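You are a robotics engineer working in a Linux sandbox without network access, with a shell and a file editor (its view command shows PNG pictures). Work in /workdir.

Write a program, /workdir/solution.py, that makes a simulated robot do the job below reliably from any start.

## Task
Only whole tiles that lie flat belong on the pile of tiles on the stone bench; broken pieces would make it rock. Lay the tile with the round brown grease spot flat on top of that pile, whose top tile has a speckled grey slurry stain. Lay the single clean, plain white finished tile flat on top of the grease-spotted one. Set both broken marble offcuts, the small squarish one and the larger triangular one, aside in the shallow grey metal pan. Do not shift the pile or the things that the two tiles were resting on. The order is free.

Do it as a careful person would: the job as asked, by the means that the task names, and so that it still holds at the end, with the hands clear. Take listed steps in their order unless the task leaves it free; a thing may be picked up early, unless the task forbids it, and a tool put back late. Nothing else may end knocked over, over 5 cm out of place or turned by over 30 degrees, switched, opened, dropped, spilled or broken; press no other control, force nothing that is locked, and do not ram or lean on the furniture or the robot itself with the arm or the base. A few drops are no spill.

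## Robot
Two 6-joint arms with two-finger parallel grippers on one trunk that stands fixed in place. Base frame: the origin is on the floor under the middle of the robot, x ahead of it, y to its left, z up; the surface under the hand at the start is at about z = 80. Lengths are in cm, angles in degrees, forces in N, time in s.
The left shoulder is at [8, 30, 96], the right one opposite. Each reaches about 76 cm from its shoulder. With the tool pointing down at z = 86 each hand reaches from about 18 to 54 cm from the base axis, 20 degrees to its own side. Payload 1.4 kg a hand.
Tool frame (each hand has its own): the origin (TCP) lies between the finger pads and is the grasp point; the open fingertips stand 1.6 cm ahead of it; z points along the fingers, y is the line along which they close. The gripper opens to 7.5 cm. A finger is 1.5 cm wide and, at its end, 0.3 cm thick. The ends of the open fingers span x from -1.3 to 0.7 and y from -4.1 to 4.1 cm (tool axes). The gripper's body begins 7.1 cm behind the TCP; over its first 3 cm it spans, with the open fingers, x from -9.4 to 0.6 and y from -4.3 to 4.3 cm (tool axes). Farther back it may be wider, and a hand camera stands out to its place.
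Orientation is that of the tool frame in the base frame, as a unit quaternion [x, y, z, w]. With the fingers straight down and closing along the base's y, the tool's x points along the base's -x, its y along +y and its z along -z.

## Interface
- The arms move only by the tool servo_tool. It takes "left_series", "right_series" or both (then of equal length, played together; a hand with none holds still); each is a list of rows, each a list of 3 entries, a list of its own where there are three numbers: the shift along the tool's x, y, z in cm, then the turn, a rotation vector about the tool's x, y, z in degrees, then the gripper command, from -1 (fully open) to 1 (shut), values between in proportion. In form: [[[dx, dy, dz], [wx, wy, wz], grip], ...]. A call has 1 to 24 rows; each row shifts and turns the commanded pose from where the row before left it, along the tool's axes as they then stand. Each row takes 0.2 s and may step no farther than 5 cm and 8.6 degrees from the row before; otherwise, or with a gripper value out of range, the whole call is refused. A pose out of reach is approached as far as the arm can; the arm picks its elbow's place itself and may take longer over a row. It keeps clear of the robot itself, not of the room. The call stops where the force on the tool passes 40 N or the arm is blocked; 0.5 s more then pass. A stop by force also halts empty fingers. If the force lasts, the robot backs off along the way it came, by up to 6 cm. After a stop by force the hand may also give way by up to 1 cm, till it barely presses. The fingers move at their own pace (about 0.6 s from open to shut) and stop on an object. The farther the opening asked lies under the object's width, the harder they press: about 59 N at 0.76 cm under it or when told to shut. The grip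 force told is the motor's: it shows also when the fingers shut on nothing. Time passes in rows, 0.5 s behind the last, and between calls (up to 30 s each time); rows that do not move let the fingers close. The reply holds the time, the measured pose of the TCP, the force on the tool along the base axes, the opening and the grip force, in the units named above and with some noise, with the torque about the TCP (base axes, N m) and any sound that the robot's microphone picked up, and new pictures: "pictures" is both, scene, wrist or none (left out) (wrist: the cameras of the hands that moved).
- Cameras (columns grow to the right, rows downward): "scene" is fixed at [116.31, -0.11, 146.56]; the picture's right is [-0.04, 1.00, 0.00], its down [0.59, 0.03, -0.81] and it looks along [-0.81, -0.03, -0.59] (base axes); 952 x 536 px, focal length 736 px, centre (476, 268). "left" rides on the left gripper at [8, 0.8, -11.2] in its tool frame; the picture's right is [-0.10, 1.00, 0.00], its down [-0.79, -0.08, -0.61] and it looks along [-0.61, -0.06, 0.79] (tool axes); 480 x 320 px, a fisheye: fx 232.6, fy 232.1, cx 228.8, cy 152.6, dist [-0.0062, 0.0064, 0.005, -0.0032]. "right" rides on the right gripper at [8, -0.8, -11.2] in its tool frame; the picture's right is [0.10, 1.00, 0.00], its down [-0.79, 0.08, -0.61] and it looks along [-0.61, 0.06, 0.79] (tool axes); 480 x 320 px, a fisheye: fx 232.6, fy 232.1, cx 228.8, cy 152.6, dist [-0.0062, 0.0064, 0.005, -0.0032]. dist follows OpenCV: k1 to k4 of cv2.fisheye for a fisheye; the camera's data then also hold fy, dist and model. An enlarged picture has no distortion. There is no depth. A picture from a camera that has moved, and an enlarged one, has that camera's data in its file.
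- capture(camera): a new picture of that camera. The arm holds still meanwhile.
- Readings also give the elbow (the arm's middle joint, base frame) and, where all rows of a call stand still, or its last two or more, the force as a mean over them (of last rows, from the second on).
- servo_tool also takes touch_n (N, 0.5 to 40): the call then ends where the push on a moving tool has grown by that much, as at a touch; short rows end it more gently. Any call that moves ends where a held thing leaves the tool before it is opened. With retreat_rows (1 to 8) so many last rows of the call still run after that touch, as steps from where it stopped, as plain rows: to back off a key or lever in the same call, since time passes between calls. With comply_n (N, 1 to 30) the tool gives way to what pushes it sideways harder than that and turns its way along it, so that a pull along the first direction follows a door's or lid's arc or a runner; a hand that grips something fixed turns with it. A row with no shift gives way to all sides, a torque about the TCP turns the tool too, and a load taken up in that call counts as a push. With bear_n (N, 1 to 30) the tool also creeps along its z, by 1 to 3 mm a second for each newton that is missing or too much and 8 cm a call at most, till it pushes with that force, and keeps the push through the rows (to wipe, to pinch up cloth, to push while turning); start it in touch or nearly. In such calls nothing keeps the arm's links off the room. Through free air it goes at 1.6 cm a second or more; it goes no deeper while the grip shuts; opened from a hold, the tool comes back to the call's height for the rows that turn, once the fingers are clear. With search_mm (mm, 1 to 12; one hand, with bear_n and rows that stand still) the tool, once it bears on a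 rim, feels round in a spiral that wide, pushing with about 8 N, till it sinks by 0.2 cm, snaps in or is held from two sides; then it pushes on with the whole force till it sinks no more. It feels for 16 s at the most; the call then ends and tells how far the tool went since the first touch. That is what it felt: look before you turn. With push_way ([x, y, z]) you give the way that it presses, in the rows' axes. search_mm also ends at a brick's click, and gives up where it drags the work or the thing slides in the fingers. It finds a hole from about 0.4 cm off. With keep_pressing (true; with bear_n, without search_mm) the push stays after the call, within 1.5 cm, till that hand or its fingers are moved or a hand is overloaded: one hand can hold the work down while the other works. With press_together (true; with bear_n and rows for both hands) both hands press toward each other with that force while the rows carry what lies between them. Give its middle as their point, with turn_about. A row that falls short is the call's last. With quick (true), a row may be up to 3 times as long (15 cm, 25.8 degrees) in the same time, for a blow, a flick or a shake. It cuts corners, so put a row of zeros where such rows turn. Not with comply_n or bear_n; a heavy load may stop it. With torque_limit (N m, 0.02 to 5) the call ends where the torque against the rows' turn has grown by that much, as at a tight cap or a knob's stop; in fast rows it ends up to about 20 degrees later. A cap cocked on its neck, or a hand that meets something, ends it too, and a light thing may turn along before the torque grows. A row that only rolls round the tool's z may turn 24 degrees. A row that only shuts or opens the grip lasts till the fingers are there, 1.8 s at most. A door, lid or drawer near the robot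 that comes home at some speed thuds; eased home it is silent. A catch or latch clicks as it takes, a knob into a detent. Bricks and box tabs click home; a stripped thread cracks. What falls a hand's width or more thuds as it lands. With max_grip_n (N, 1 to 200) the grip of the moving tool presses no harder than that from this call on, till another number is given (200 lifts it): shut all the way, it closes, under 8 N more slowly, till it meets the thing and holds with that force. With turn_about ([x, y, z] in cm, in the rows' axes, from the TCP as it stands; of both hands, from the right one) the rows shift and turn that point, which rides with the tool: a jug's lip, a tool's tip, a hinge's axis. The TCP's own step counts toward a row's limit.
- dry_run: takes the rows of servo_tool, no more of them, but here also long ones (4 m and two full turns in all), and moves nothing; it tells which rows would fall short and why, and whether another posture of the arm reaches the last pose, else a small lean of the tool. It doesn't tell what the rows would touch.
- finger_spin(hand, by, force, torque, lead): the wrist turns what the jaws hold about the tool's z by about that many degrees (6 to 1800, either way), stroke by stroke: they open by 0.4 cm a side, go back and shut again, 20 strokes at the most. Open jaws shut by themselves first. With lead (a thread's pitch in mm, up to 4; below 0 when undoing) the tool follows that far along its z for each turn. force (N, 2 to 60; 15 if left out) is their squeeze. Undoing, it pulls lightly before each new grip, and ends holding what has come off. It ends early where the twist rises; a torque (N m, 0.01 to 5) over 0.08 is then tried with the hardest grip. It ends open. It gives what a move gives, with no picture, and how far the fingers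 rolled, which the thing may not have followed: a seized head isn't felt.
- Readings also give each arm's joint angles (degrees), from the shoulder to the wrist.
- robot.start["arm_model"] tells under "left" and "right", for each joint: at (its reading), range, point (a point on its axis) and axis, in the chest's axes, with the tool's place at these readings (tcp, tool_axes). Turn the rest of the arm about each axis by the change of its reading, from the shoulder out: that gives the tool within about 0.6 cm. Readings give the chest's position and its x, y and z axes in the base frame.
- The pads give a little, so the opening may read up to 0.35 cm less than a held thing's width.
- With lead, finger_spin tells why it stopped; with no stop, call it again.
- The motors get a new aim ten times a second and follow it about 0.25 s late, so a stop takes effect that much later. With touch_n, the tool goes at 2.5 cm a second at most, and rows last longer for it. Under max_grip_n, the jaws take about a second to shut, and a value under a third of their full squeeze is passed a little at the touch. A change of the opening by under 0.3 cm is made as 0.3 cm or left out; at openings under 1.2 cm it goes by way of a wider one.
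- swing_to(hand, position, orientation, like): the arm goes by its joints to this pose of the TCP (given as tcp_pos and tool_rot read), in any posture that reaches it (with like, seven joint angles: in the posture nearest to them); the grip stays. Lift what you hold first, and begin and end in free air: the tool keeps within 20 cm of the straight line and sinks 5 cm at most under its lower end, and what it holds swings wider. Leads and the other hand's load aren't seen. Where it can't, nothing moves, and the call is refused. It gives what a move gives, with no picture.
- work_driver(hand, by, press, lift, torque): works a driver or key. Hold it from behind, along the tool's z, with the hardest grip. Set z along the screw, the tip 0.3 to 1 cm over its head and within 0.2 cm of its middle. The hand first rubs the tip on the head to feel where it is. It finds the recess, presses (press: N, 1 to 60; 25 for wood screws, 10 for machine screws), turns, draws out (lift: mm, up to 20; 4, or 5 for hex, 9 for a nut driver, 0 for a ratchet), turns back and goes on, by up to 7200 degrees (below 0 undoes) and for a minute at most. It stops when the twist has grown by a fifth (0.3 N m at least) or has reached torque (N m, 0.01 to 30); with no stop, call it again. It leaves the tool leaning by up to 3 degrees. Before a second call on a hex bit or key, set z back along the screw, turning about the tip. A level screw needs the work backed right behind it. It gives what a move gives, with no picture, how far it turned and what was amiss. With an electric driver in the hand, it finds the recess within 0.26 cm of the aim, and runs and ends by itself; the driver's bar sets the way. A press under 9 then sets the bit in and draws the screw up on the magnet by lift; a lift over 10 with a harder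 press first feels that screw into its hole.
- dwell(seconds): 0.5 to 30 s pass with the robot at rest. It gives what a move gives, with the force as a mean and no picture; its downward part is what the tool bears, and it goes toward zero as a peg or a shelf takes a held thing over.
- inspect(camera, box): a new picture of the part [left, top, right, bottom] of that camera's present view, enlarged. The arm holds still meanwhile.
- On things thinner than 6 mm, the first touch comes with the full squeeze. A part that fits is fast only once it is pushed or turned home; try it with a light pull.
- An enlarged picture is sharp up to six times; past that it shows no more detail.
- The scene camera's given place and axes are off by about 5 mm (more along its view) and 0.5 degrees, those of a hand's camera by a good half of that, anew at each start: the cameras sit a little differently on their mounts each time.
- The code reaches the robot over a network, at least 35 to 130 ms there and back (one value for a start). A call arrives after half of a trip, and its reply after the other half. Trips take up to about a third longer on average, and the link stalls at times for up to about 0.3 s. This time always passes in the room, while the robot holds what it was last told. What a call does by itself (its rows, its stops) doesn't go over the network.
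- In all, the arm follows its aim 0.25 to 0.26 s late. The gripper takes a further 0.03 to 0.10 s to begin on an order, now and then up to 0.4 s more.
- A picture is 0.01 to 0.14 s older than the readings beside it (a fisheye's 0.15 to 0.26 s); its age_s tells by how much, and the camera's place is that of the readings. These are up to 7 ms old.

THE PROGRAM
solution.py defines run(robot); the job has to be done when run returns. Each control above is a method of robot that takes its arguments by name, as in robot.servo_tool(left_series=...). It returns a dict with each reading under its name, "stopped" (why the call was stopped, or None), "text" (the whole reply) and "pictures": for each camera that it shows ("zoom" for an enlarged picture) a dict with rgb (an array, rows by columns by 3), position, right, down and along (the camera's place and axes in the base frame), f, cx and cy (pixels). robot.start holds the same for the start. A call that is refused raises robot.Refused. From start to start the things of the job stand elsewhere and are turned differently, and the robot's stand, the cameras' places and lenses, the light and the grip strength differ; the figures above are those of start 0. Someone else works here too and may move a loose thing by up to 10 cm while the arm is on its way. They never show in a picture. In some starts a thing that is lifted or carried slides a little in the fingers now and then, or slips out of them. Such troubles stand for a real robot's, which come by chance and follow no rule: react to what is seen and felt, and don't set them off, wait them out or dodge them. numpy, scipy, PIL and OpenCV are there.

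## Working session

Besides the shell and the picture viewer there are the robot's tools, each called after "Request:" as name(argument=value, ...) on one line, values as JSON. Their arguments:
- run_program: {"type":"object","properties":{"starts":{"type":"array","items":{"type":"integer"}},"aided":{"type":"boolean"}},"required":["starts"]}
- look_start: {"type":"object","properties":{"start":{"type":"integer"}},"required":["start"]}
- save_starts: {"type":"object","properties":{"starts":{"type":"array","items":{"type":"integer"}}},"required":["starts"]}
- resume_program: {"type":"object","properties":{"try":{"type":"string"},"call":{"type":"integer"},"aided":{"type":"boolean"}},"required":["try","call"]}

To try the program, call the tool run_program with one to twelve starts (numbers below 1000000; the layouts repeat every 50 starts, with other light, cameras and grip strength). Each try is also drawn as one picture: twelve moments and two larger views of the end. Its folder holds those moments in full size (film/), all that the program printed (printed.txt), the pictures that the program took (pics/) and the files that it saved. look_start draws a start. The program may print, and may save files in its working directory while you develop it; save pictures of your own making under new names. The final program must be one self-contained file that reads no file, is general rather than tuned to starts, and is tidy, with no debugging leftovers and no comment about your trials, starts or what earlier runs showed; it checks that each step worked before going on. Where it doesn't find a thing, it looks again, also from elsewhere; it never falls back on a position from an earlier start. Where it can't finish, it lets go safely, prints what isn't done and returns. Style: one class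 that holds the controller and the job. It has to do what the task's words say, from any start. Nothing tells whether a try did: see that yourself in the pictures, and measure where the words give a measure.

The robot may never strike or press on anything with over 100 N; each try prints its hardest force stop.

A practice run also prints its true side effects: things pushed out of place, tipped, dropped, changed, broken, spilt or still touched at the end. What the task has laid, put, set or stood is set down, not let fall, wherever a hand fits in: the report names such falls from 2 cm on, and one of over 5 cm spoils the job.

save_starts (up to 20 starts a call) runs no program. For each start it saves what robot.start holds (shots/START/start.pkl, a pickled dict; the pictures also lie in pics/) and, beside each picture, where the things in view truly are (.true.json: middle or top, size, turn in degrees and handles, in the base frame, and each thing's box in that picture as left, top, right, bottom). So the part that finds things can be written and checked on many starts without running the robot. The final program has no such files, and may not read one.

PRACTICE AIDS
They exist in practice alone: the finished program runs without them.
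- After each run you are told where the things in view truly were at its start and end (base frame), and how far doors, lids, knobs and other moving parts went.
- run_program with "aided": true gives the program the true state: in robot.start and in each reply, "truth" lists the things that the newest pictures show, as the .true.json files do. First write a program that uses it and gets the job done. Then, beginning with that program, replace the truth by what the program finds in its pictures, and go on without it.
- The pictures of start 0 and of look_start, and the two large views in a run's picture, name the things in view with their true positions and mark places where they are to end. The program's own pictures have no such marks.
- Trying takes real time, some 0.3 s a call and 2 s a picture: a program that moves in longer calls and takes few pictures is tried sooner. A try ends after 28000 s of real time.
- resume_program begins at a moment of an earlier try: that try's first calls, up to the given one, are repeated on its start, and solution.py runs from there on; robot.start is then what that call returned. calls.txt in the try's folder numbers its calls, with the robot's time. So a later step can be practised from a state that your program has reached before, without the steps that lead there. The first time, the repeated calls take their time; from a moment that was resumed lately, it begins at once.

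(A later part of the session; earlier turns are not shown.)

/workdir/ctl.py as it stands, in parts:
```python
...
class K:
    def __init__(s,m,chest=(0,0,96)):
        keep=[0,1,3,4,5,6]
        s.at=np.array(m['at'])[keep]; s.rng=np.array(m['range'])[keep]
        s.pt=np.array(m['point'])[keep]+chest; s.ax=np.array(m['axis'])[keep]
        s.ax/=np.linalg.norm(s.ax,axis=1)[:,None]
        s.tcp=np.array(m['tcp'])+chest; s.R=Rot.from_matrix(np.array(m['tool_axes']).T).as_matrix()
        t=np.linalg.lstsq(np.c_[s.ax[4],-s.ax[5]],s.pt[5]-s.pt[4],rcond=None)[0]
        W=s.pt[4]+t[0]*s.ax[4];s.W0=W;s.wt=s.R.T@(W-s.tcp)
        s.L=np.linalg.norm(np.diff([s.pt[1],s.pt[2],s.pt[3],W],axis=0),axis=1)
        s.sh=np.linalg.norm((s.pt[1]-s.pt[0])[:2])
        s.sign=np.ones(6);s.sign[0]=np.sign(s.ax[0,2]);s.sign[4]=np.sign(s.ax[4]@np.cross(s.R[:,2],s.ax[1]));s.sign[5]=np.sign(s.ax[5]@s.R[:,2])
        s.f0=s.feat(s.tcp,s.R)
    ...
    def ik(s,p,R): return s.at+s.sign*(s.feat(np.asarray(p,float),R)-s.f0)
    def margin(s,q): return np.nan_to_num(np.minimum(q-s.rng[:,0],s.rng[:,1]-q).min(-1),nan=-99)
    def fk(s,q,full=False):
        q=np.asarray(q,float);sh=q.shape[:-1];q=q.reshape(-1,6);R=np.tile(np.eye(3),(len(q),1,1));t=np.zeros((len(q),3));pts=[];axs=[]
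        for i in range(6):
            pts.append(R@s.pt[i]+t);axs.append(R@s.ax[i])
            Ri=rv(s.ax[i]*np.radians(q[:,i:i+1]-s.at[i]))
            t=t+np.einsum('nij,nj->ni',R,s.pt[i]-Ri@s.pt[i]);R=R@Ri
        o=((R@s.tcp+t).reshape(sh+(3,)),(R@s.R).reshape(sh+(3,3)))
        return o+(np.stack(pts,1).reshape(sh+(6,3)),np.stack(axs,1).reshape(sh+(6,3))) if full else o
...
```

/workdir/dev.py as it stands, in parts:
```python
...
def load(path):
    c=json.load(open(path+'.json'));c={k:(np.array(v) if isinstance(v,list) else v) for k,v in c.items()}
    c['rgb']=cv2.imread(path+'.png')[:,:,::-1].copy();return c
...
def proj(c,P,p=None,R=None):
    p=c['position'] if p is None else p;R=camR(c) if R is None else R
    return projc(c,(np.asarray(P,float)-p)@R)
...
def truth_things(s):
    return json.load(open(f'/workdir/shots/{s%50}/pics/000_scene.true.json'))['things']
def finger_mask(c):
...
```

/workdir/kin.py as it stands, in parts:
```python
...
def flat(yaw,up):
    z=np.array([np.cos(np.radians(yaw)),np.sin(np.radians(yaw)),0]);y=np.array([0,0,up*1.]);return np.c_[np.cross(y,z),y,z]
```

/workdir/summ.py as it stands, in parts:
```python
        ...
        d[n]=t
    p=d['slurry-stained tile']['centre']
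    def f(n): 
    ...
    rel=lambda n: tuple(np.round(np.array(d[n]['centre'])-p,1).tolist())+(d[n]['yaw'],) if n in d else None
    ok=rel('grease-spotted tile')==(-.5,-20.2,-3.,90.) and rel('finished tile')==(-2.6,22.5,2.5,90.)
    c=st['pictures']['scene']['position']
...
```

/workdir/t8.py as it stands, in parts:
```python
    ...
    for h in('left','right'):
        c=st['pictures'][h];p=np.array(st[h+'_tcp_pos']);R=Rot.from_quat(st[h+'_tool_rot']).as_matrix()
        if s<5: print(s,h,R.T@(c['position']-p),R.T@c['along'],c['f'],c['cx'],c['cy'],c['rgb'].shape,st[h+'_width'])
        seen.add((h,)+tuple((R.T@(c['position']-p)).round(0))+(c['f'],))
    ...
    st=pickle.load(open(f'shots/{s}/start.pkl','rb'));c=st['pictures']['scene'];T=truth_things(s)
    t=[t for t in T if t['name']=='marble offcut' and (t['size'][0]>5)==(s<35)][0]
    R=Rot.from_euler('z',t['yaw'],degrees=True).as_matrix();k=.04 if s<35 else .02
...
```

View /workdir/v/a.png

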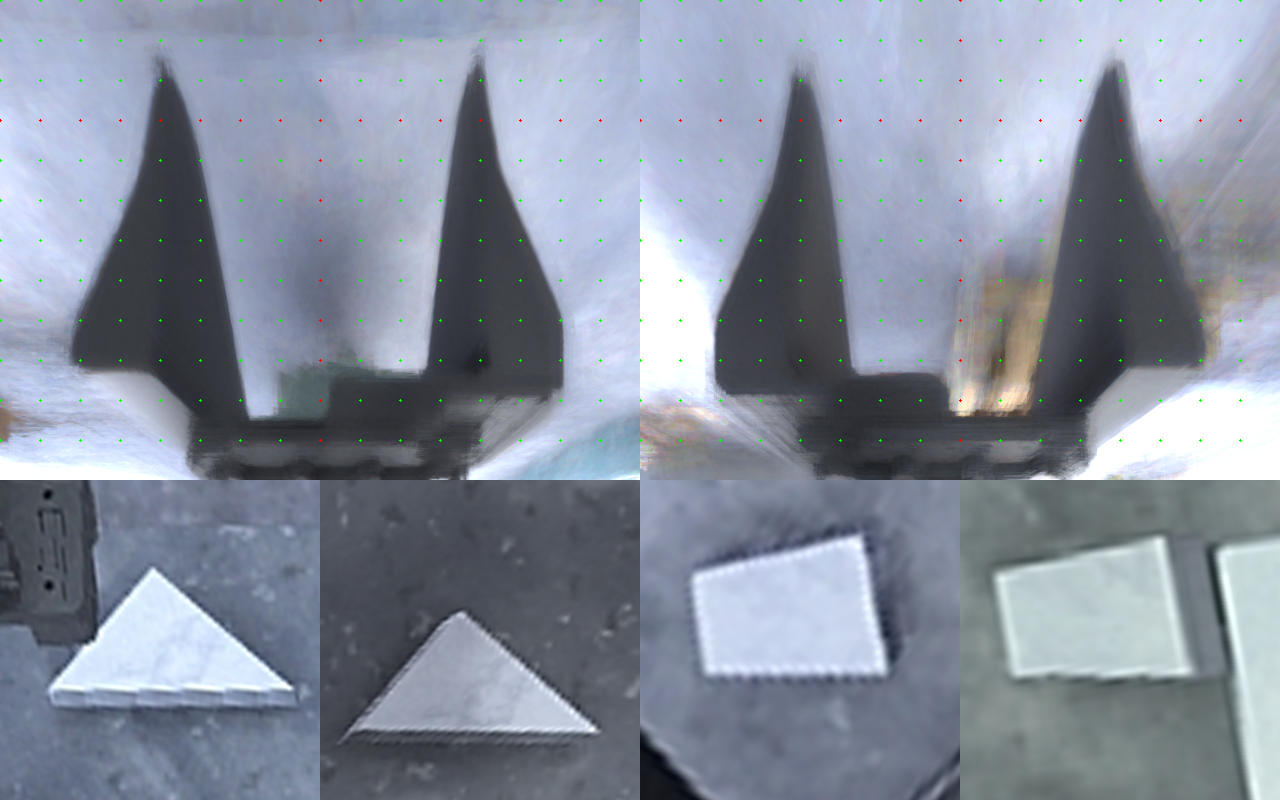

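```bash
cd /workdir; cat > t9.py <<'E'
from ctl import *
from matplotlib_free import *
E
cat > t9.py <<'E'
from ctl import *
np.set_printoptions(precision=1,suppress=True,linewidth=170)
st=pickle.load(open('shots/0/start.pkl','rb'));KK={h:K(st['arm_model'][h]) for h in('left','right')}
ZS=[-6.7,-4.9,-4.4,-3.6,1.6];XS=[-9.4,-9.4,-7,-5.5,-.55]
z,x=np.meshgrid(np.arange(1.6,-6.7,-.3),np.arange(.6,-9.5,-.3));m=x>=np.interp(z,ZS,XS)-.05;FACE=np.c_[x[m],0*x[m],z[m]]
def cloud(w):
    P=[]
    for z in np.r_[np.arange(1.6,-5,-.8),-6.7]:
        t=np.interp(z,[-5,-3,-1,1.6],[2.3,1.3,.7,.3])
        for x in np.linspace(.6,np.interp(z,ZS,XS),2+int((1.6-z)/1.6)):
            for y in (w/2,w/2+t): P+=[[x,y,z],[x,-y,z]]
    n=len(P)
    P+=[[x,y,z] for x in(.6,-2.7,-6,-9.4) for y in(-4.3,0,4.3) for z in(-7,-10)]
    P+=[[8+a,b,-11.2+c] for a,c in((1.6,0),(-1.6,0),(0,1.6),(0,-1.6)) for b in(-2,2)]+[[x,0,-11] for x in(1,4)]
    P+=[[-4.4+3.2*np.cos(a),3.2*np.sin(a),z] for a in np.arange(6)*np.pi/3 for z in(-13,-16.5,-20)]
    return np.array(P),n
def box(P,c,s):
    d=np.abs(P-c)-np.array(s)/2;return np.linalg.norm(np.maximum(d,0),axis=-1)+np.minimum(d.max(-1),0)
def cyl(P,c,r,top):
    d=np.stack([np.hypot(P[...,0]-c[0],P[...,1]-c[1])-r,P[...,2]-top],-1);return np.linalg.norm(np.maximum(d,0),axis=-1)+np.minimum(d.max(-1),0)
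CL,NF=cloud(4.)
for px,py in((54,0),(54,5),(54,10),(59,0),(59,5),(59,10),(64,0),(64,5),(64,10)):
  o=np.array([px,py,0.])
  for name,c in(('grease',o+[-.5,-20.2,87.5]),('fin',o+[-2.6,22.5,93])):
    top=91 if name=='grease' else 92
    def clear(p,R,fin):
        P=p[:,None]+CL@R.T;d=np.minimum(box(P,o+[0,0,(80+top)/2],[15,12,top-80]),box(P,o+[0,-20,83.5],[15,17,7]));d=np.minimum(d,cyl(P,o+[-2.5,22.9,0],5,92.5))
        if fin: d=np.minimum(d,box(P,o+[-2.6,22.5,93],[15,12,1]))
        return np.minimum(d[:,:NF].min(1)-.45,d[:,NF:].min(1)-1.)
    res=[]
    for up in(1,-1):
      for yaw in range(-110,111,10):
        R=flat(yaw,up);a,b=np.meshgrid(np.arange(-8.4,8.5,.3),np.arange(-6.9,7,.3));g=np.c_[a.ravel(),b.ravel(),0*a.ravel()];g=g[(np.abs(g[:,0])>3.5)|(np.abs(g[:,1])>2.5)]
        Q=g[:,None]+FACE@R.T;ins=(np.abs(Q[...,0])<7.5)&(np.abs(Q[...,1])<6);n=ins.sum(1)
        ok=(n>12)&~(ins&(FACE[:,2]<-4.5)).any(1);g,Q,ins,n=g[ok],Q[ok],ins[ok],n[ok]
        ok=clear(c+g,R,name=='grease')>0;g,Q,ins,n=g[ok],Q[ok,:,:2],ins[ok],n[ok]
        if not len(g):continue
        mu=(Q*ins[...,None]).sum(1)/n[:,None];D=(Q-mu[:,None])*ins[...,None];Cv=D.transpose(0,2,1)@D/n[:,None,None]+1e-3*np.eye(2)
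        sag=np.linalg.norm(np.linalg.solve(Cv,mu[...,None])[...,0],axis=1)
        for h,k in KK.items():
            mg=np.min([k.margin(k.ik(c+g+e,np.tile(R,(len(g),1,1)))) for e in(0,[0,0,5],-4*R[:,2])],0)
            for ov in np.arange(1.5,4.6,.5):
              for turn in (0,180):
                Z=Rot.from_euler('z',turn,degrees=True).as_matrix();i=np.where((mg>2)&(sag<40))[0]
                if not len(i):continue
                p=o+[-ov,0,top+.5]+g[i]@Z.T;R2=Z@R
                m2=np.min([k.margin(k.ik(p+e,np.tile(R2,(len(p),1,1)))) for e in(0,[0,0,3],-4*R2[:,2])],0);ok=(m2>2)
                if ok.any(): ok[ok]&=clear(p[ok],R2,name=='grease')>0
                for j,mm in zip(i[ok],m2[ok]): res.append((round(sag[j],1),h,up,yaw,g[j,:2].round(1).tolist(),float(ov),turn,round(mg[j]),round(mm)))
    res.sort(key=lambda r:(r[0],r[5]));seen=set();out=[]
    for r in res:
        if (r[1],r[2]) not in seen: seen.add((r[1],r[2]));out.append(' '.join(map(str,r)))
    print(px,py,name,' | '.join(out))
E
time timeout 550 python3 t9.py
```

```text
54 0 grease 
54 0 fin 9.0 right -1 0 [-5.1, -4.5] 4.5 0 19 4 | 9.4 right 1 70 [-7.2, -1.2] 4.5 0 25 3
54 5 grease 
54 5 fin 7.2 right 1 -10 [-5.7, -3.6] 4.0 0 7 4 | 9.3 right -1 10 [-5.4, -4.2] 4.5 0 27 6
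54 10 grease 
54 10 fin 6.9 right -1 30 [-5.4, -4.2] 4.5 0 28 3 | 7.0 right 1 10 [-5.7, -3.9] 4.0 0 28 2
59 0 grease 
59 0 fin 6.5 left 1 20 [-5.7, -3.9] 4.0 0 5 7 | 7.2 right 1 -10 [-5.7, -3.6] 4.0 0 14 2 | 8.7 left -1 -50 [-6.0, 4.2] 4.0 0 10 2 | 9.0 right -1 0 [-5.1, -4.5] 4.5 0 23 9
59 5 grease 
59 5 fin 7.2 right 1 -10 [-5.7, -3.6] 4.0 0 12 9 | 7.4 right -1 30 [-5.7, -3.9] 4.0 0 28 2 | 15.3 left -1 -50 [-6.9, 0.3] 3.0 0 9 2 | 24.1 left 1 30 [-6.9, -1.5] 3.0 0 2 2
59 10 grease 
59 10 fin 6.4 right -1 40 [-5.4, -4.2] 4.5 0 28 5 | 6.5 right 1 20 [-5.7, -3.9] 4.0 0 28 5 | 6.6 left 1 30 [-5.4, -4.2] 4.5 0 2 4
64 0 grease 
64 0 fin 6.5 left 1 20 [-5.7, -3.9] 4.0 0 12 12 | 6.5 right 1 20 [-5.7, -3.9] 4.0 0 28 2 | 6.9 left -1 30 [-5.4, -4.2] 4.5 0 5 3 | 6.9 right -1 30 [-5.4, -4.2] 4.5 0 28 3
64 5 grease 
64 5 fin 6.4 right -1 40 [-5.4, -4.2] 4.5 0 28 6 | 6.5 left 1 20 [-5.7, -3.9] 4.0 0 7 15 | 6.5 right 1 20 [-5.7, -3.9] 4.0 0 28 6 | 7.5 left -1 -40 [-5.7, 4.5] 4.0 0 15 5
64 10 grease 
64 10 fin 6.5 left 1 20 [-5.7, -3.9] 4.0 0 4 19 | 6.5 right 1 20 [-5.7, -3.9] 4.0 0 28 11 | 7.5 left -1 -40 [-5.7, 4.5] 4.0 0 15 5 | 9.1 right -1 40 [-6.0, -4.5] 4.0 0 12 11
real	0m50.534s
user	0m50.438s
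sys	0m0.196s
```

```bash
cd /workdir; sed -i 's/o+\[0,-20,83.5\]/o+[0,-25,83.5]/; s/for name,c in((.grease.,o+\[-.5,-20.2,87.5\]),(.fin.,o+\[-2.6,22.5,93\])):/for name,c in(("grease",o+[-.5,-20.2,87.5]),):/; s/sag<40/sag<70/; s/np.arange(1.5,4.6,.5)/np.arange(1.5,5.1,.5)/' t9.py; time timeout 550 python3 t9.py
```

```text
54 0 grease 64.1 left 1 10 [-7.2, 6.3] 2.5 0 10 5
54 5 grease 
54 10 grease 21.0 right -1 -10 [-5.7, 5.1] 4.0 0 4 7
59 0 grease 24.0 right -1 -20 [-6.6, 5.4] 3.5 0 2 6 | 25.8 left -1 20 [-6.9, 4.8] 3.0 0 5 4 | 45.9 left 1 0 [-6.9, 6.3] 3.0 0 25 4
59 5 grease 21.0 right -1 -10 [-5.7, 5.1] 4.0 0 3 14 | 64.1 left 1 10 [-7.2, 6.3] 2.5 0 17 3
59 10 grease 14.3 right -1 0 [-5.1, 4.8] 4.5 0 4 23 | 31.7 right 1 -20 [-4.8, 6.6] 4.5 0 4 3
64 0 grease 20.9 left -1 10 [-6.6, 4.8] 3.5 0 22 4 | 21.0 right -1 -10 [-5.7, 5.1] 4.0 0 4 22 | 39.1 left 1 -10 [-7.2, 5.7] 2.5 0 28 6
64 5 grease 14.3 right -1 0 [-5.1, 4.8] 4.5 0 5 28 | 25.8 left -1 20 [-6.9, 4.8] 3.0 0 12 3 | 31.7 right 1 -20 [-4.8, 6.6] 4.5 0 5 10 | 45.9 left 1 0 [-6.9, 6.3] 3.0 0 28 4
64 10 grease 14.3 right -1 0 [-5.1, 4.8] 4.5 0 11 27 | 31.7 right 1 -20 [-4.8, 6.6] 4.5 0 11 7 | 35.7 left -1 30 [-6.6, 5.1] 3.5 0 5 2 | 64.1 left 1 10 [-7.2, 6.3] 2.5 0 24 4
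real	0m24.407s
user	0m24.435s
sys	0m0.168s
```

```bash
cd /workdir; cat > t10.py <<'E'
from ctl import *
def rect(c,t,z,k=.12,n=200):
    R=Rot.from_euler('z',t['yaw'],degrees=True).as_matrix();x,y=np.meshgrid((np.arange(n)-n/2)*k,-(np.arange(n)-n/2)*k)
    u=proj(c,np.array(t['centre'][:2]+[z])+np.stack([x,y,0*x],-1)@R.T)
    return cv2.remap(c['rgb'],u[...,0].astype('f4'),u[...,1].astype('f4'),cv2.INTER_CUBIC)[:,:,::-1]
rows=[]
for cam,name,z,ss in(('scene','settling pan',82.2,(1,3,9,13,19,24,33,38)),('right','settling pan',82.2,(2,7,8,12,21,23,29,35)),('scene','drying rack',87,(1,3,9,14,19,24,33,38))):
    r=[]
    for s in ss:
        st=pickle.load(open(f'shots/{s}/start.pkl','rb'));t=[t for t in truth_things(s) if t['name']==name][0]
        r.append(rect(st['pictures'][cam],t,z))
    rows.append(np.hstack(r))
cv2.imwrite('v/a.png',np.vstack(rows))
E
timeout 100 python3 t10.py
```

```text
(no output)
```

View /workdir/v/a.png

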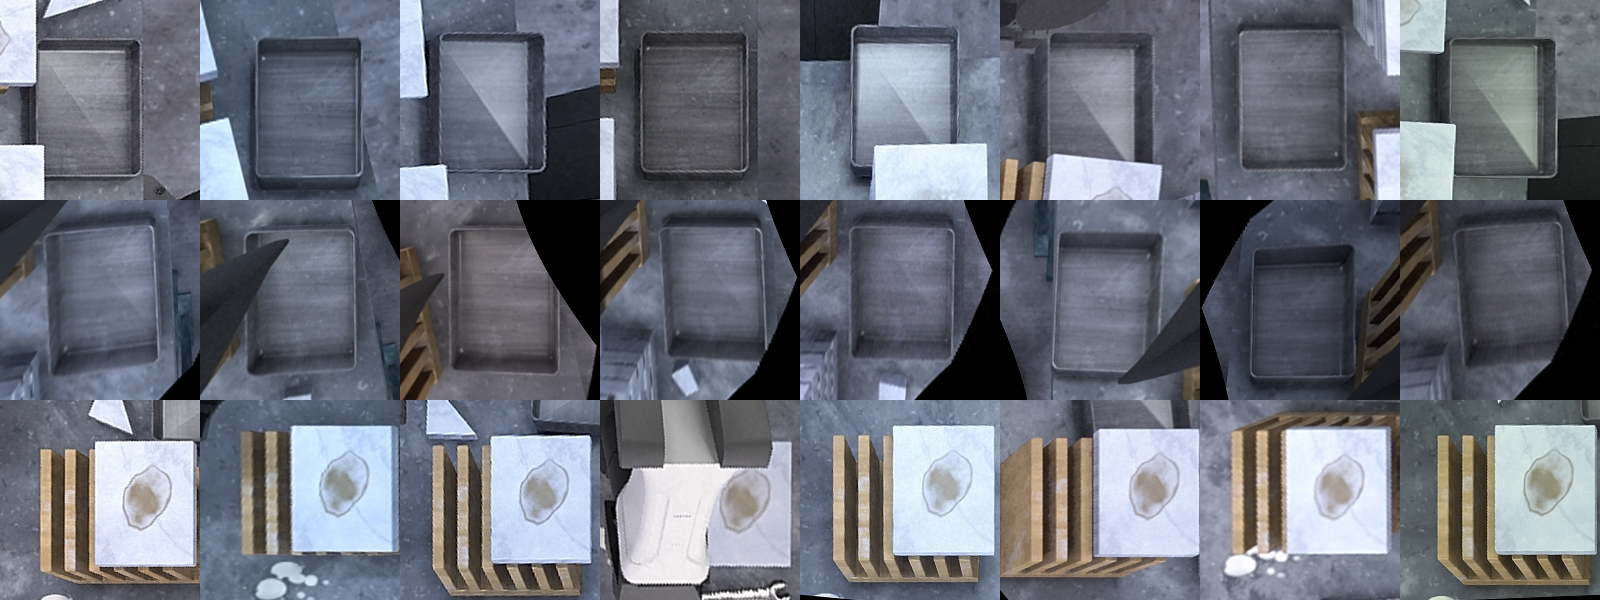

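```bash
cd /workdir; mkdir -p src; cat > src/00_head.py <<'E'
"""Lay two whole tiles on the pile and set two offcuts aside in the pan.

The tiles are wider than the jaws, so each is pinched by its faces where it overhangs
its support, laid on the pile with the pinched end overhanging, and pushed flush.
The offcuts are picked up from above.

One Kalman filter holds the places of all things and the errors of the arms and cameras;
every picture updates it by matching the things' edges.  Lengths are in cm, angles in
degrees, and a pose is a 4 x 4 matrix in the base frame.
"""
from itertools import product
from types import SimpleNamespace as Record

import cv2
import numpy as np
from scipy.ndimage import gaussian_filter1d, map_coordinates, maximum_filter1d
from scipy.spatial.transform import Rotation

HANDS = ("left", "right")
JOINTS = [0, 1, 3, 4, 5, 6]
UP = np.array([0.0, 0.0, 1.0])
BENCH = 80.0
SLAB = 1.0
OPEN = 7.5


def rectangle(length, width):
    return np.array([[1, 1], [-1, 1], [-1, -1], [1, -1]]) * [length / 2, width / 2]


# Outlines run anticlockwise about a thing's origin, which is the middle of its top face.
TILE = rectangle(15.0, 12.0)
PAN = rectangle(16.7, 12.7)
PAN_HEIGHT = 2.2
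RACK = rectangle(14.4, 15.7)
WHEEL = 5.0 * np.array([[np.cos(a), np.sin(a)] for a in np.arange(24) * np.pi / 12])
OFFCUTS = {
    "triangular offcut": np.array([[-4.68, -1.63], [5.22, -1.63], [-0.54, 3.26]]),
    "small offcut": np.array([[-1.71, -1.23], [1.96, -1.23], [1.47, 1.62], [-1.99, 0.78]]),
}

# A finger is a wedge-shaped plate.  By tool z: its far edge in x, and its thickness.
FINGER_Z = [-6.7, -4.9, -4.4, -3.6, -1.0, 1.6]
FINGER_X = [-9.4, -9.4, -7.0, -5.5, -3.0, -0.55]
FINGER_THICK = [2.3, 2.3, 2.0, 1.6, 0.7, 0.3]
FINGER_EDGE = 0.6
FINGER_TIP = 1.6

# Standard deviations that the filter starts with.
ARM_DOUBT = [1.5] * 6 + [0.1, 0.15, 0.4, 0.5, 0.8] + [0.6] * 3 + [0.7] * 3 + [0.15] * 3
ARM_GIVE = [0.05, 0.05, 0.5, 0.7, 0.5]
DRIFT_DOUBT = [0.15] * 3 + [0.3] * 3
MOUNT_DOUBT = [0.25] * 3 + [0.3] * 3
SCENE_DOUBT = [0.7] * 3 + [0.5] * 3


# ------------------------------------------------------------------ geometry

def turn(vector):
    """Rotation matrices of rotation vectors."""
    vector = np.array(vector, float)
    matrix = Rotation.from_rotvec(vector.reshape(-1, 3), degrees=True).as_matrix()
    return matrix.reshape(vector.shape + (3,))


def pose(position=(0, 0, 0), rotation=np.eye(3)):
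    position, rotation = np.asarray(position, float), np.asarray(rotation)
    result = np.zeros(np.broadcast_shapes(position.shape[:-1], rotation.shape[:-2]) + (4, 4))
    result[..., :3, :3], result[..., :3, 3], result[..., 3, 3] = rotation, position, 1.0
    return result


def place(poses):
    return poses[..., :3, 3]


def axes(poses):
    return poses[..., :3, :3]


def heading(poses):
    return np.degrees(np.arctan2(poses[..., 1, 0], poses[..., 0, 0]))


def apply(poses, points):
    return points @ np.swapaxes(axes(poses), -1, -2) + place(poses)[..., None, :]


def shifted(poses, shift):
    return pose(place(poses) + shift, axes(poses))


def nudged(poses, step):
    """Poses shifted and turned about their own origins by six-vectors in base axes."""
    return pose(place(poses) + step[..., :3], turn(step[..., 3:]) @ axes(poses))


def step_between(start, end):
    """The six-vector by which start must be nudged to become end."""
    rotation = axes(end) @ np.swapaxes(axes(start), -1, -2)
    vector = Rotation.from_matrix(rotation.reshape(-1, 3, 3)).as_rotvec(degrees=True)
    return np.concatenate([place(end) - place(start), vector.reshape(rotation.shape[:-1])], -1)


def lever(arm):
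    """How a nudge of one pose moves another that rides on it at the given offset."""
    matrix = np.eye(6)
    matrix[:3, 3:] = np.radians(np.cross(np.eye(3), arm)).T
    return matrix


def norm(vectors):
    return np.linalg.norm(vectors, axis=-1)


def unit(vectors):
    return vectors / (norm(vectors)[..., None] + 1e-9)


def at_height(outline, z):
    return np.concatenate([outline, np.full(outline.shape[:-1] + (1,), float(z))], -1)


def outward(outline):
    """Outward normals of an outline's sides."""
    sides = unit(np.roll(outline, -1, 0) - outline)
    return np.stack([sides[:, 1], -sides[:, 0]], -1)


def outside(outline, points):
    """How far points lie outside a convex outline; below zero inside."""
    normals = outward(outline)
    return (points[..., :2] @ normals.T - (normals * outline).sum(1)).max(-1)


def distance(solid, points):
    """Signed distance of points from an upright prism (outline, bottom, top)."""
    outline, bottom, top = solid
    beside = outside(outline, points)
    over = np.maximum(points[..., 2] - top, bottom - points[..., 2])
    return (np.hypot(np.maximum(beside, 0), np.maximum(over, 0))
            + np.minimum(np.maximum(beside, over), 0))


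def pixels(picture, camera, points):
    """Where points show in a picture taken from the camera pose."""
    local = (points - place(camera)) @ axes(camera)
    if "dist" in picture:
        radius = norm(local[..., :2]) + 1e-9
        angle = np.arctan2(radius, local[..., 2])
        bend = 1 + sum(k * angle ** (2 * i + 2) for i, k in enumerate(picture["dist"]))
        scale = np.where(angle < 1.08, angle * bend, 9.0) / radius
    else:
        scale = 1 / np.maximum(local[..., 2], 1e-3)
    focal = [picture["f"], picture.get("fy", picture["f"])]
    return local[..., :2] * scale[..., None] * focal + [picture["cx"] - 0.5, picture["cy"] - 0.5]


def in_frame(image, spots, border=3):
    return ((spots > border) & (spots < np.array(image.shape[1::-1]) - 1 - border)).all(-1)


def sample(image, spots):
    return map_coordinates(image, [spots[..., 1], spots[..., 0]], order=1, mode="nearest")


class TileJob:
    """The controller of both arms and the job that they do."""

    def __init__(self, robot):
        self.robot = robot
        self.reply = robot.start
        self.random = np.random.default_rng(0)
        self.state, self.doubt = np.zeros(0), np.zeros((0, 0))
        self.scene_slot = self.new_slot(SCENE_DOUBT)
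        self.scene = robot.start["pictures"]["scene"]
        self.arms = {hand: self.describe_arm(hand) for hand in HANDS}
        self.things = {}
        self.top = "pile"

E
cat > src/10_kin.py <<'E'
    # -------------------------------------------------------------- kinematics

    def describe_arm(self, hand):
        start = self.robot.start
        model = start["arm_model"][hand]
        chest = pose(start["chest position"], np.transpose(start["chest axes"]))
        arm = Record(
            at=np.array(model["at"])[JOINTS],
            limits=np.array(model["range"])[JOINTS],
            points=apply(chest, np.array(model["point"])[JOINTS]),
            axes=unit(np.array(model["axis"])[JOINTS] @ axes(chest).T),
            tool=chest @ pose(model["tcp"], Rotation.from_matrix(
                np.transpose(model["tool_axes"])).as_matrix()),
            slot=self.new_slot(ARM_DOUBT + DRIFT_DOUBT),
            mount_slot=self.new_slot(MOUNT_DOUBT),
            opening=OPEN, load=None, seen_at=self.reading(hand))
        self.state[arm.slot[6:11]] = ARM_GIVE
        reach = np.linalg.lstsq(np.c_[arm.axes[4], -arm.axes[5]],
                                arm.points[5] - arm.points[4], rcond=None)[0]
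        wrist = arm.points[4] + reach[0] * arm.axes[4]
        arm.wrist = (wrist - place(arm.tool)) @ axes(arm.tool)
        arm.links = norm(np.diff([*arm.points[1:4], wrist], axis=0))
        pointing = arm.tool[:3, 2]
        arm.signs = np.sign([arm.axes[0, 2], 1, 1, 1,
                             arm.axes[4] @ np.cross(pointing, arm.axes[1]),
                             arm.axes[5] @ pointing])
        arm.zero = arm.at - arm.signs * self.link_angles(arm, arm.tool)
        arm.mount = np.linalg.inv(self.reading(hand)) @ self.stated_camera(start["pictures"][hand])
        return arm

    @staticmethod
    def link_angles(arm, tools):
        """Closed-form angles between the links; not a number where out of reach."""
        wrist = place(tools) + axes(tools) @ arm.wrist - arm.points[0]
        swing = np.arctan2(wrist[..., 1], wrist[..., 0])
        ahead = np.stack([np.cos(swing), np.sin(swing), 0 * swing], -1)
        side = np.cross(UP, ahead)
        along_side = np.einsum("...i,...ij->...j", side, axes(tools))
        pitch = np.arctan2((tools[..., :3, 2] * ahead).sum(-1), tools[..., 2, 2])
        pitch = (pitch + np.pi / 2) % (2 * np.pi) - np.pi / 2
        upper, fore, last = arm.links
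        shoulder = arm.points[1] - arm.points[0]
        out = norm(wrist[..., :2]) - norm(shoulder[:2]) - last * np.sin(pitch)
        high = wrist[..., 2] - shoulder[2] - last * np.cos(pitch)
        cosine = (out ** 2 + high ** 2 - upper ** 2 - fore ** 2) / (2 * upper * fore)
        elbow = np.arccos(np.where(np.abs(cosine) < 1, cosine, np.nan))
        lift = np.arctan2(out, high) - np.arctan2(fore * np.sin(elbow), upper + fore * np.cos(elbow))
        return np.degrees(np.stack([
            swing, lift, elbow, pitch - lift - elbow,
            np.arcsin(np.clip(along_side[..., 2], -1, 1)),
            np.arctan2(along_side[..., 0], along_side[..., 1])], -1))

    def joints_for(self, hand, tools):
        arm = self.arms[hand]
        return arm.zero + arm.signs * self.link_angles(arm, tools)

    def forward(self, hand, joints):
        """Tool poses, and the joints' points and axes, at these joint angles."""
        arm = self.arms[hand]
        chain, points, directions = pose(np.zeros(joints.shape[:-1] + (3,))), [], []
        for i, (point, axis) in enumerate(zip(arm.points, arm.axes)):
            points.append(axes(chain) @ point + place(chain))
            directions.append(axes(chain) @ axis)
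            rotation = turn(axis * (joints[..., i:i + 1] - arm.at[i]))
            chain = chain @ pose(point - rotation @ point, rotation)
        return chain @ arm.tool, np.stack(points, -2), np.stack(directions, -2)

    def leeway(self, hand, tools):
        """Degrees that the joints have to spare when the hand is truly at these poses."""
        low, high = self.arms[hand].limits.T
        joints = self.joints_for(hand, self.to_reading(hand, tools))
        low = low + [0, 0, 28, 0, 12, 0]
        high = high - [0, 0, 0, 0, 12, 0]
        return np.nan_to_num(np.minimum(joints - low, high - joints).min(-1), nan=-90)

    # -------------------------------------------------------------- readings and their errors

    def reading(self, hand):
        rotation = Rotation.from_quat(self.reply[hand + "_tool_rot"]).as_matrix()
        return pose(self.reply[hand + "_tcp_pos"], rotation)

    def width(self, hand):
        return self.reply[hand + "_width"]

    def error_basis(self, hand, tools):
        """How each of an arm's error terms nudges the tool: joint offsets, give under weight,
        the place of the arm's foot, the place of the TCP and a slow drift."""
        arm = self.arms[hand]
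        joints = self.joints_for(hand, tools)
        _, points, directions = self.forward(hand, np.where(np.isnan(joints), arm.at, joints))
        tcp = place(tools)[..., None, :]
        swings = np.concatenate([np.radians(np.cross(directions, tcp - points)), directions], -1)
        wrist = apply(tools, arm.wrist[None])[..., 0, :]
        masses = [(1, 1.5, points[..., 1:3, :].mean(-2)), (2, 1.0, points[..., 2:4, :].mean(-2)),
                  (3, 0.9, wrist), (5, 0.7, apply(tools, np.array([[-4.4, 0, -8.5]]))[..., 0, :])]
        if arm.load is not None:
            masses.append((5, arm.load.mass, place(tools @ arm.load.pose)))
        torques = sum((np.cross(centre[..., None, :] - points, -0.0981 * mass * UP) * directions).sum(-1)
                      * (np.arange(6) <= link) for link, mass, centre in masses)
        eye = np.broadcast_to(np.eye(3), axes(tools).shape)
        shifts, turns = np.concatenate([eye, 0 * eye], -1), np.concatenate([0 * eye, eye], -1)
        foot = np.concatenate([np.radians(np.cross(eye, tcp - arm.points[0])), eye], -1)
        tip = np.concatenate([np.swapaxes(axes(tools), -1, -2), 0 * eye], -1)
        terms = [swings, (swings * torques[..., None])[..., 1:, :], shifts, foot, tip, shifts, turns]
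        return np.swapaxes(np.concatenate(terms, -2), -1, -2)

    def to_true(self, hand, tools):
        return nudged(tools, self.error_basis(hand, tools) @ self.state[self.arms[hand].slot])

    def to_reading(self, hand, tools, rounds=1):
        guess = tools
        for _ in range(rounds):
            guess = nudged(tools, -self.error_basis(hand, guess) @ self.state[self.arms[hand].slot])
        return guess

    def tool(self, hand):
        """Where the hand truly is."""
        return self.to_true(hand, self.reading(hand))

E
cat > src/20_est.py <<'E'
    # -------------------------------------------------------------- the filter

    def new_slot(self, deviations):
        slot = len(self.state) + np.arange(len(deviations))
        self.state = np.pad(self.state, (0, len(slot)))
        self.doubt = np.pad(self.doubt, (0, len(slot)))
        self.doubt[slot, slot] = np.square(deviations)
        return slot

    def set_doubt(self, thing, deviations):
        """Forget how well a thing's pose was known."""
        self.doubt[thing.slot], self.doubt[:, thing.slot] = 0, 0
        self.doubt[thing.slot, thing.slot] = np.square(deviations)

    def loosen(self, thing, deviations):
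        self.doubt[thing.slot, thing.slot] += np.square(deviations)

    def add_thing(self, name, kind, outline, height, where, deviations, mass=0.0):
        slot = self.things[name].slot if name in self.things else self.new_slot(deviations)
        thing = Record(name=name, kind=kind, outline=outline, height=height, pose=where,
                       slot=slot, mass=mass, holder=None)
        self.things[name] = thing
        self.set_doubt(thing, deviations)
        return thing

    def where(self, thing):
        return thing.pose if thing.holder is None else self.tool(thing.holder) @ thing.pose

    def age_drift(self, hand):
        """The farther an arm has moved, the less is known of its drift."""
        arm, now = self.arms[hand], self.reading(hand)
        step = step_between(arm.seen_at, now)
        keep = np.exp(-(norm(step[:3]) + 0.3 * norm(step[3:]) + 0.5) / 25)
        drift = arm.slot[-6:]
        self.state[drift] *= keep
        self.doubt[drift] *= keep
        self.doubt[:, drift] *= keep
        self.doubt[drift, drift] += (1 - keep ** 2) * np.square(DRIFT_DOUBT)
        arm.seen_at = now

    def hand_gain(self, hand, point):
        """How the filter's state nudges a pose that rides on the hand at this point."""
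        gain = np.zeros((6, len(self.state)))
        reading = self.reading(hand)
        gain[:, self.arms[hand].slot] = lever(point - place(reading)) @ self.error_basis(hand, reading)
        return gain

    def thing_gain(self, thing):
        if thing.holder is None:
            gain, frame = np.zeros((6, len(self.state))), np.eye(3)
        else:
            gain = self.hand_gain(thing.holder, place(self.where(thing)))
            frame = axes(self.tool(thing.holder))
        if thing.slot is not None:
            gain[:, thing.slot] = np.kron(np.eye(2), frame)
        return gain

    @staticmethod
    def stated_camera(picture):
        frame = np.transpose([picture["right"], picture["down"], picture["along"]])
        return pose(picture["position"], Rotation.from_matrix(frame).as_matrix())

    def camera(self, source):
        """Where a camera truly is."""
        if source == "scene":
            return nudged(self.stated_camera(self.scene), self.state[self.scene_slot])
        arm = self.arms[source]
        return self.tool(source) @ nudged(arm.mount, self.state[arm.mount_slot])

    def camera_gain(self, source):
        if source == "scene":
            gain = np.zeros((6, len(self.state)))
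            gain[:, self.scene_slot] = np.eye(6)
        else:
            gain = self.hand_gain(source, place(self.camera(source)))
            gain[:, self.arms[source].mount_slot] = np.kron(np.eye(2), axes(self.tool(source)))
        return gain

    def correct(self, change):
        """Add a change to the state; the things' shares go straight into their poses."""
        self.state = self.state + change
        for thing in self.things.values():
            thing.pose = nudged(thing.pose, self.state[thing.slot])
            self.state[thing.slot] = 0

    # -------------------------------------------------------------- matching edges

    def view(self, source, picture):
        """A picture as channels in which the edges of each kind of thing have about unit contrast."""
        rgb = cv2.GaussianBlur(picture["rgb"].astype(np.float32), (0, 0), 0.6)
        grey = rgb.mean(2)
        tint = np.median(rgb[..., 2]) / np.median(rgb[..., 0])
        wood = (tint * rgb[..., 0] - rgb[..., 2]) / (grey + 25)
        channels = {"marble": grey / 35, "pan": grey / 7, "rack": np.minimum(wood, 0.35) / 0.1,
                    "wheel": -grey / 14, "fingers": -np.minimum(grey, 130) / 20}
        return Record(source=source, picture=picture, rgb=rgb, grey=grey, channels=channels)

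    def edges(self, thing, eye):
        """The edges of a thing that show from the eye, as start, end and a direction that
        points to the edge's outer side, in the thing's own axes."""
        if thing.kind == "fingers":
            return thing.edges
        top, foot = at_height(thing.outline, 0), at_height(thing.outline, -thing.height)
        normals = at_height(outward(thing.outline), 0)
        facing = ((eye - top) * normals).sum(1) > 0
        found = []
        for i, normal in enumerate(normals):
            j = (i + 1) % len(top)
            if thing.kind != "wheel" and eye[2] > 0.5 and not (thing.kind == "rack" and facing[i]):
                trim = 0.07 * (top[j] - top[i]) * (thing.kind == "pan")
                found.append((top[i] + trim, top[j] - trim, normal))
            if facing[i] and thing.kind == "marble" and thing.height <= SLAB:
                found.append((foot[i], foot[j], -UP))
                if eye[2] <= 0.5:
                    found.append((top[i], top[j], UP))
            if facing[i] != facing[j] and thing.kind in ("rack", "wheel"):
                found.append((top[j], foot[j] + 1.2 * UP, normals[j if facing[i] else i]))
        return found

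    def edge_points(self, view, camera, thing):
        """Points along a thing's edges that nothing hides."""
        where = self.where(thing)
        rows = []
        for number, (start, end, out) in enumerate(self.edges(thing, apply(
                np.linalg.inv(where), place(camera)[None])[0])):
            count = int(np.clip(norm(end - start) * 2, 8, 20))
            rows += [(start + share * (end - start), unit(end - start), out, np.full(3, number))
                     for share in np.linspace(0.08, 0.92, count)]
        rows = np.array(rows).reshape(-1, 4, 3)
        points = apply(where, rows[:, 0])
        shown = in_frame(view.grey, pixels(view.picture, camera, points))
        if thing.kind != "fingers":
            shown &= ~self.hidden(view.source, place(camera), points, thing)
        return rows[shown]

    def hidden(self, source, eye, points, own=None):
        """Which points the arms or the other things hide from the eye."""
        rays, reach = unit(eye - points), norm(eye - points)
        path = points[:, None] + np.geomspace(0.5, 24, 22)[:, None] * rays[:, None]
        within = np.geomspace(0.5, 24, 22) < reach[:, None]
        result = np.zeros(len(points), bool)
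        for thing in self.things.values():
            if thing is not own and thing.kind != "pan":
                result |= ((distance(self.prism(thing), path) < 0.02) & within).any(1)
        for hand in HANDS:
            centres, radii = self.arm_balls(hand, self.tool(hand), self.width(hand))
            offsets = centres - eye
            radii = np.where(norm(offsets) < radii + 5, 0, radii + (0.55 if hand == source else 1.2))
            depth = -rays @ offsets.T
            miss = np.square(offsets).sum(1) - np.square(depth)
            result |= ((miss < radii ** 2) & (depth > 0) & (depth < reach[:, None])).any(1)
        return result

    def edge_profiles(self, view, camera, poses, seen, offsets):
        """For each edge point: the contrast at pixel offsets across the edge, and how
        nudges of the camera and of the things move the point across it."""
        profiles, slopes, scales = [], [], []
        for k, (where, (thing, rows)) in enumerate(zip(poses, seen)):
            points = apply(where, rows[:, 0])
            spots = pixels(view.picture, camera, points)
            motion = np.stack([pixels(view.picture, camera, points + 0.01 * axis) - spots
                               for axis in np.eye(3)], 1) / 0.01
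            along, out = (np.einsum("ni,nij->nj", rows[:, i] @ axes(where).T, motion) for i in (1, 2))
            across = unit(along[:, ::-1] * [1, -1])
            across *= np.sign((across * out).sum(1))[:, None]
            push = np.einsum("nij,nj->ni", motion, across)
            slope = np.zeros((len(points), 6 + 6 * len(seen)))
            slope[:, :6] = -np.c_[push, np.radians(np.cross(points - place(camera), push))]
            slope[:, 6 + 6 * k:12 + 6 * k] = np.c_[push, np.radians(np.cross(points - place(where), push))]
            line = spots[:, None] + offsets[:, None] * across[:, None]
            image = view.channels[thing.kind]
            if thing.kind == "pan":
                gap = (np.maximum(0.25 * norm(push), 2.0)[:, None] * across)[:, None]
                profile = sample(image, line) - (sample(image, line - gap) + sample(image, line + gap)) / 2
            else:
                inner = sample(image, line - across[:, None])
                profile = inner - sample(image, line + across[:, None])
                if thing.kind == "marble":
                    level = rows[:, 2, 2] == 0
                    profile = np.where(level[:, None], profile * np.clip(inner - 2.6, 0, 1), np.abs(profile))
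            profiles.append(profile * in_frame(image, line, 1))
            slopes.append(slope)
            scales.append(norm(push))
        return np.concatenate(profiles), np.concatenate(slopes), np.concatenate(scales)

    def best_guess(self, profiles, offsets, slopes):
        """Anneal over the filter's uncertainty for the nudges that put most points on edges."""
        _, strength, directions = np.linalg.svd(slopes, full_matrices=False)
        directions = directions[strength > 0.3 * np.sqrt(len(slopes))]
        if not len(directions):
            return np.zeros(slopes.shape[1])
        slopes = slopes @ directions.T
        pitch, merit = offsets[1] - offsets[0], np.tanh(np.maximum(profiles - 0.1, 0))
        crowd = self.random.normal(0, 1.2, (3000, len(directions)))
        crowd[0] = 0
        rows = np.arange(len(slopes))
        for blur in np.geomspace(max(offsets[-1] / 10, 1.0), 0.7, 7):
            soft = gaussian_filter1d(maximum_filter1d(merit, int(blur / pitch) | 1, axis=1),
                                     blur / pitch, axis=1, mode="constant")
            soft[:, [0, -1]] = 0
            index = np.clip((crowd @ slopes.T - offsets[0]) / pitch + 0.5, 0, len(offsets) - 1).astype(int)
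            score = soft[rows, index].sum(1) / 4 - np.square(crowd).sum(1) / 2
            best = crowd[np.argsort(-score)[:60]]
            spread = np.linalg.inv(np.eye(len(directions)) + slopes.T @ slopes / (len(rows) * blur ** 2))
            jumps = self.random.multivariate_normal(np.zeros(len(spread)), spread * 0.4, 1500)
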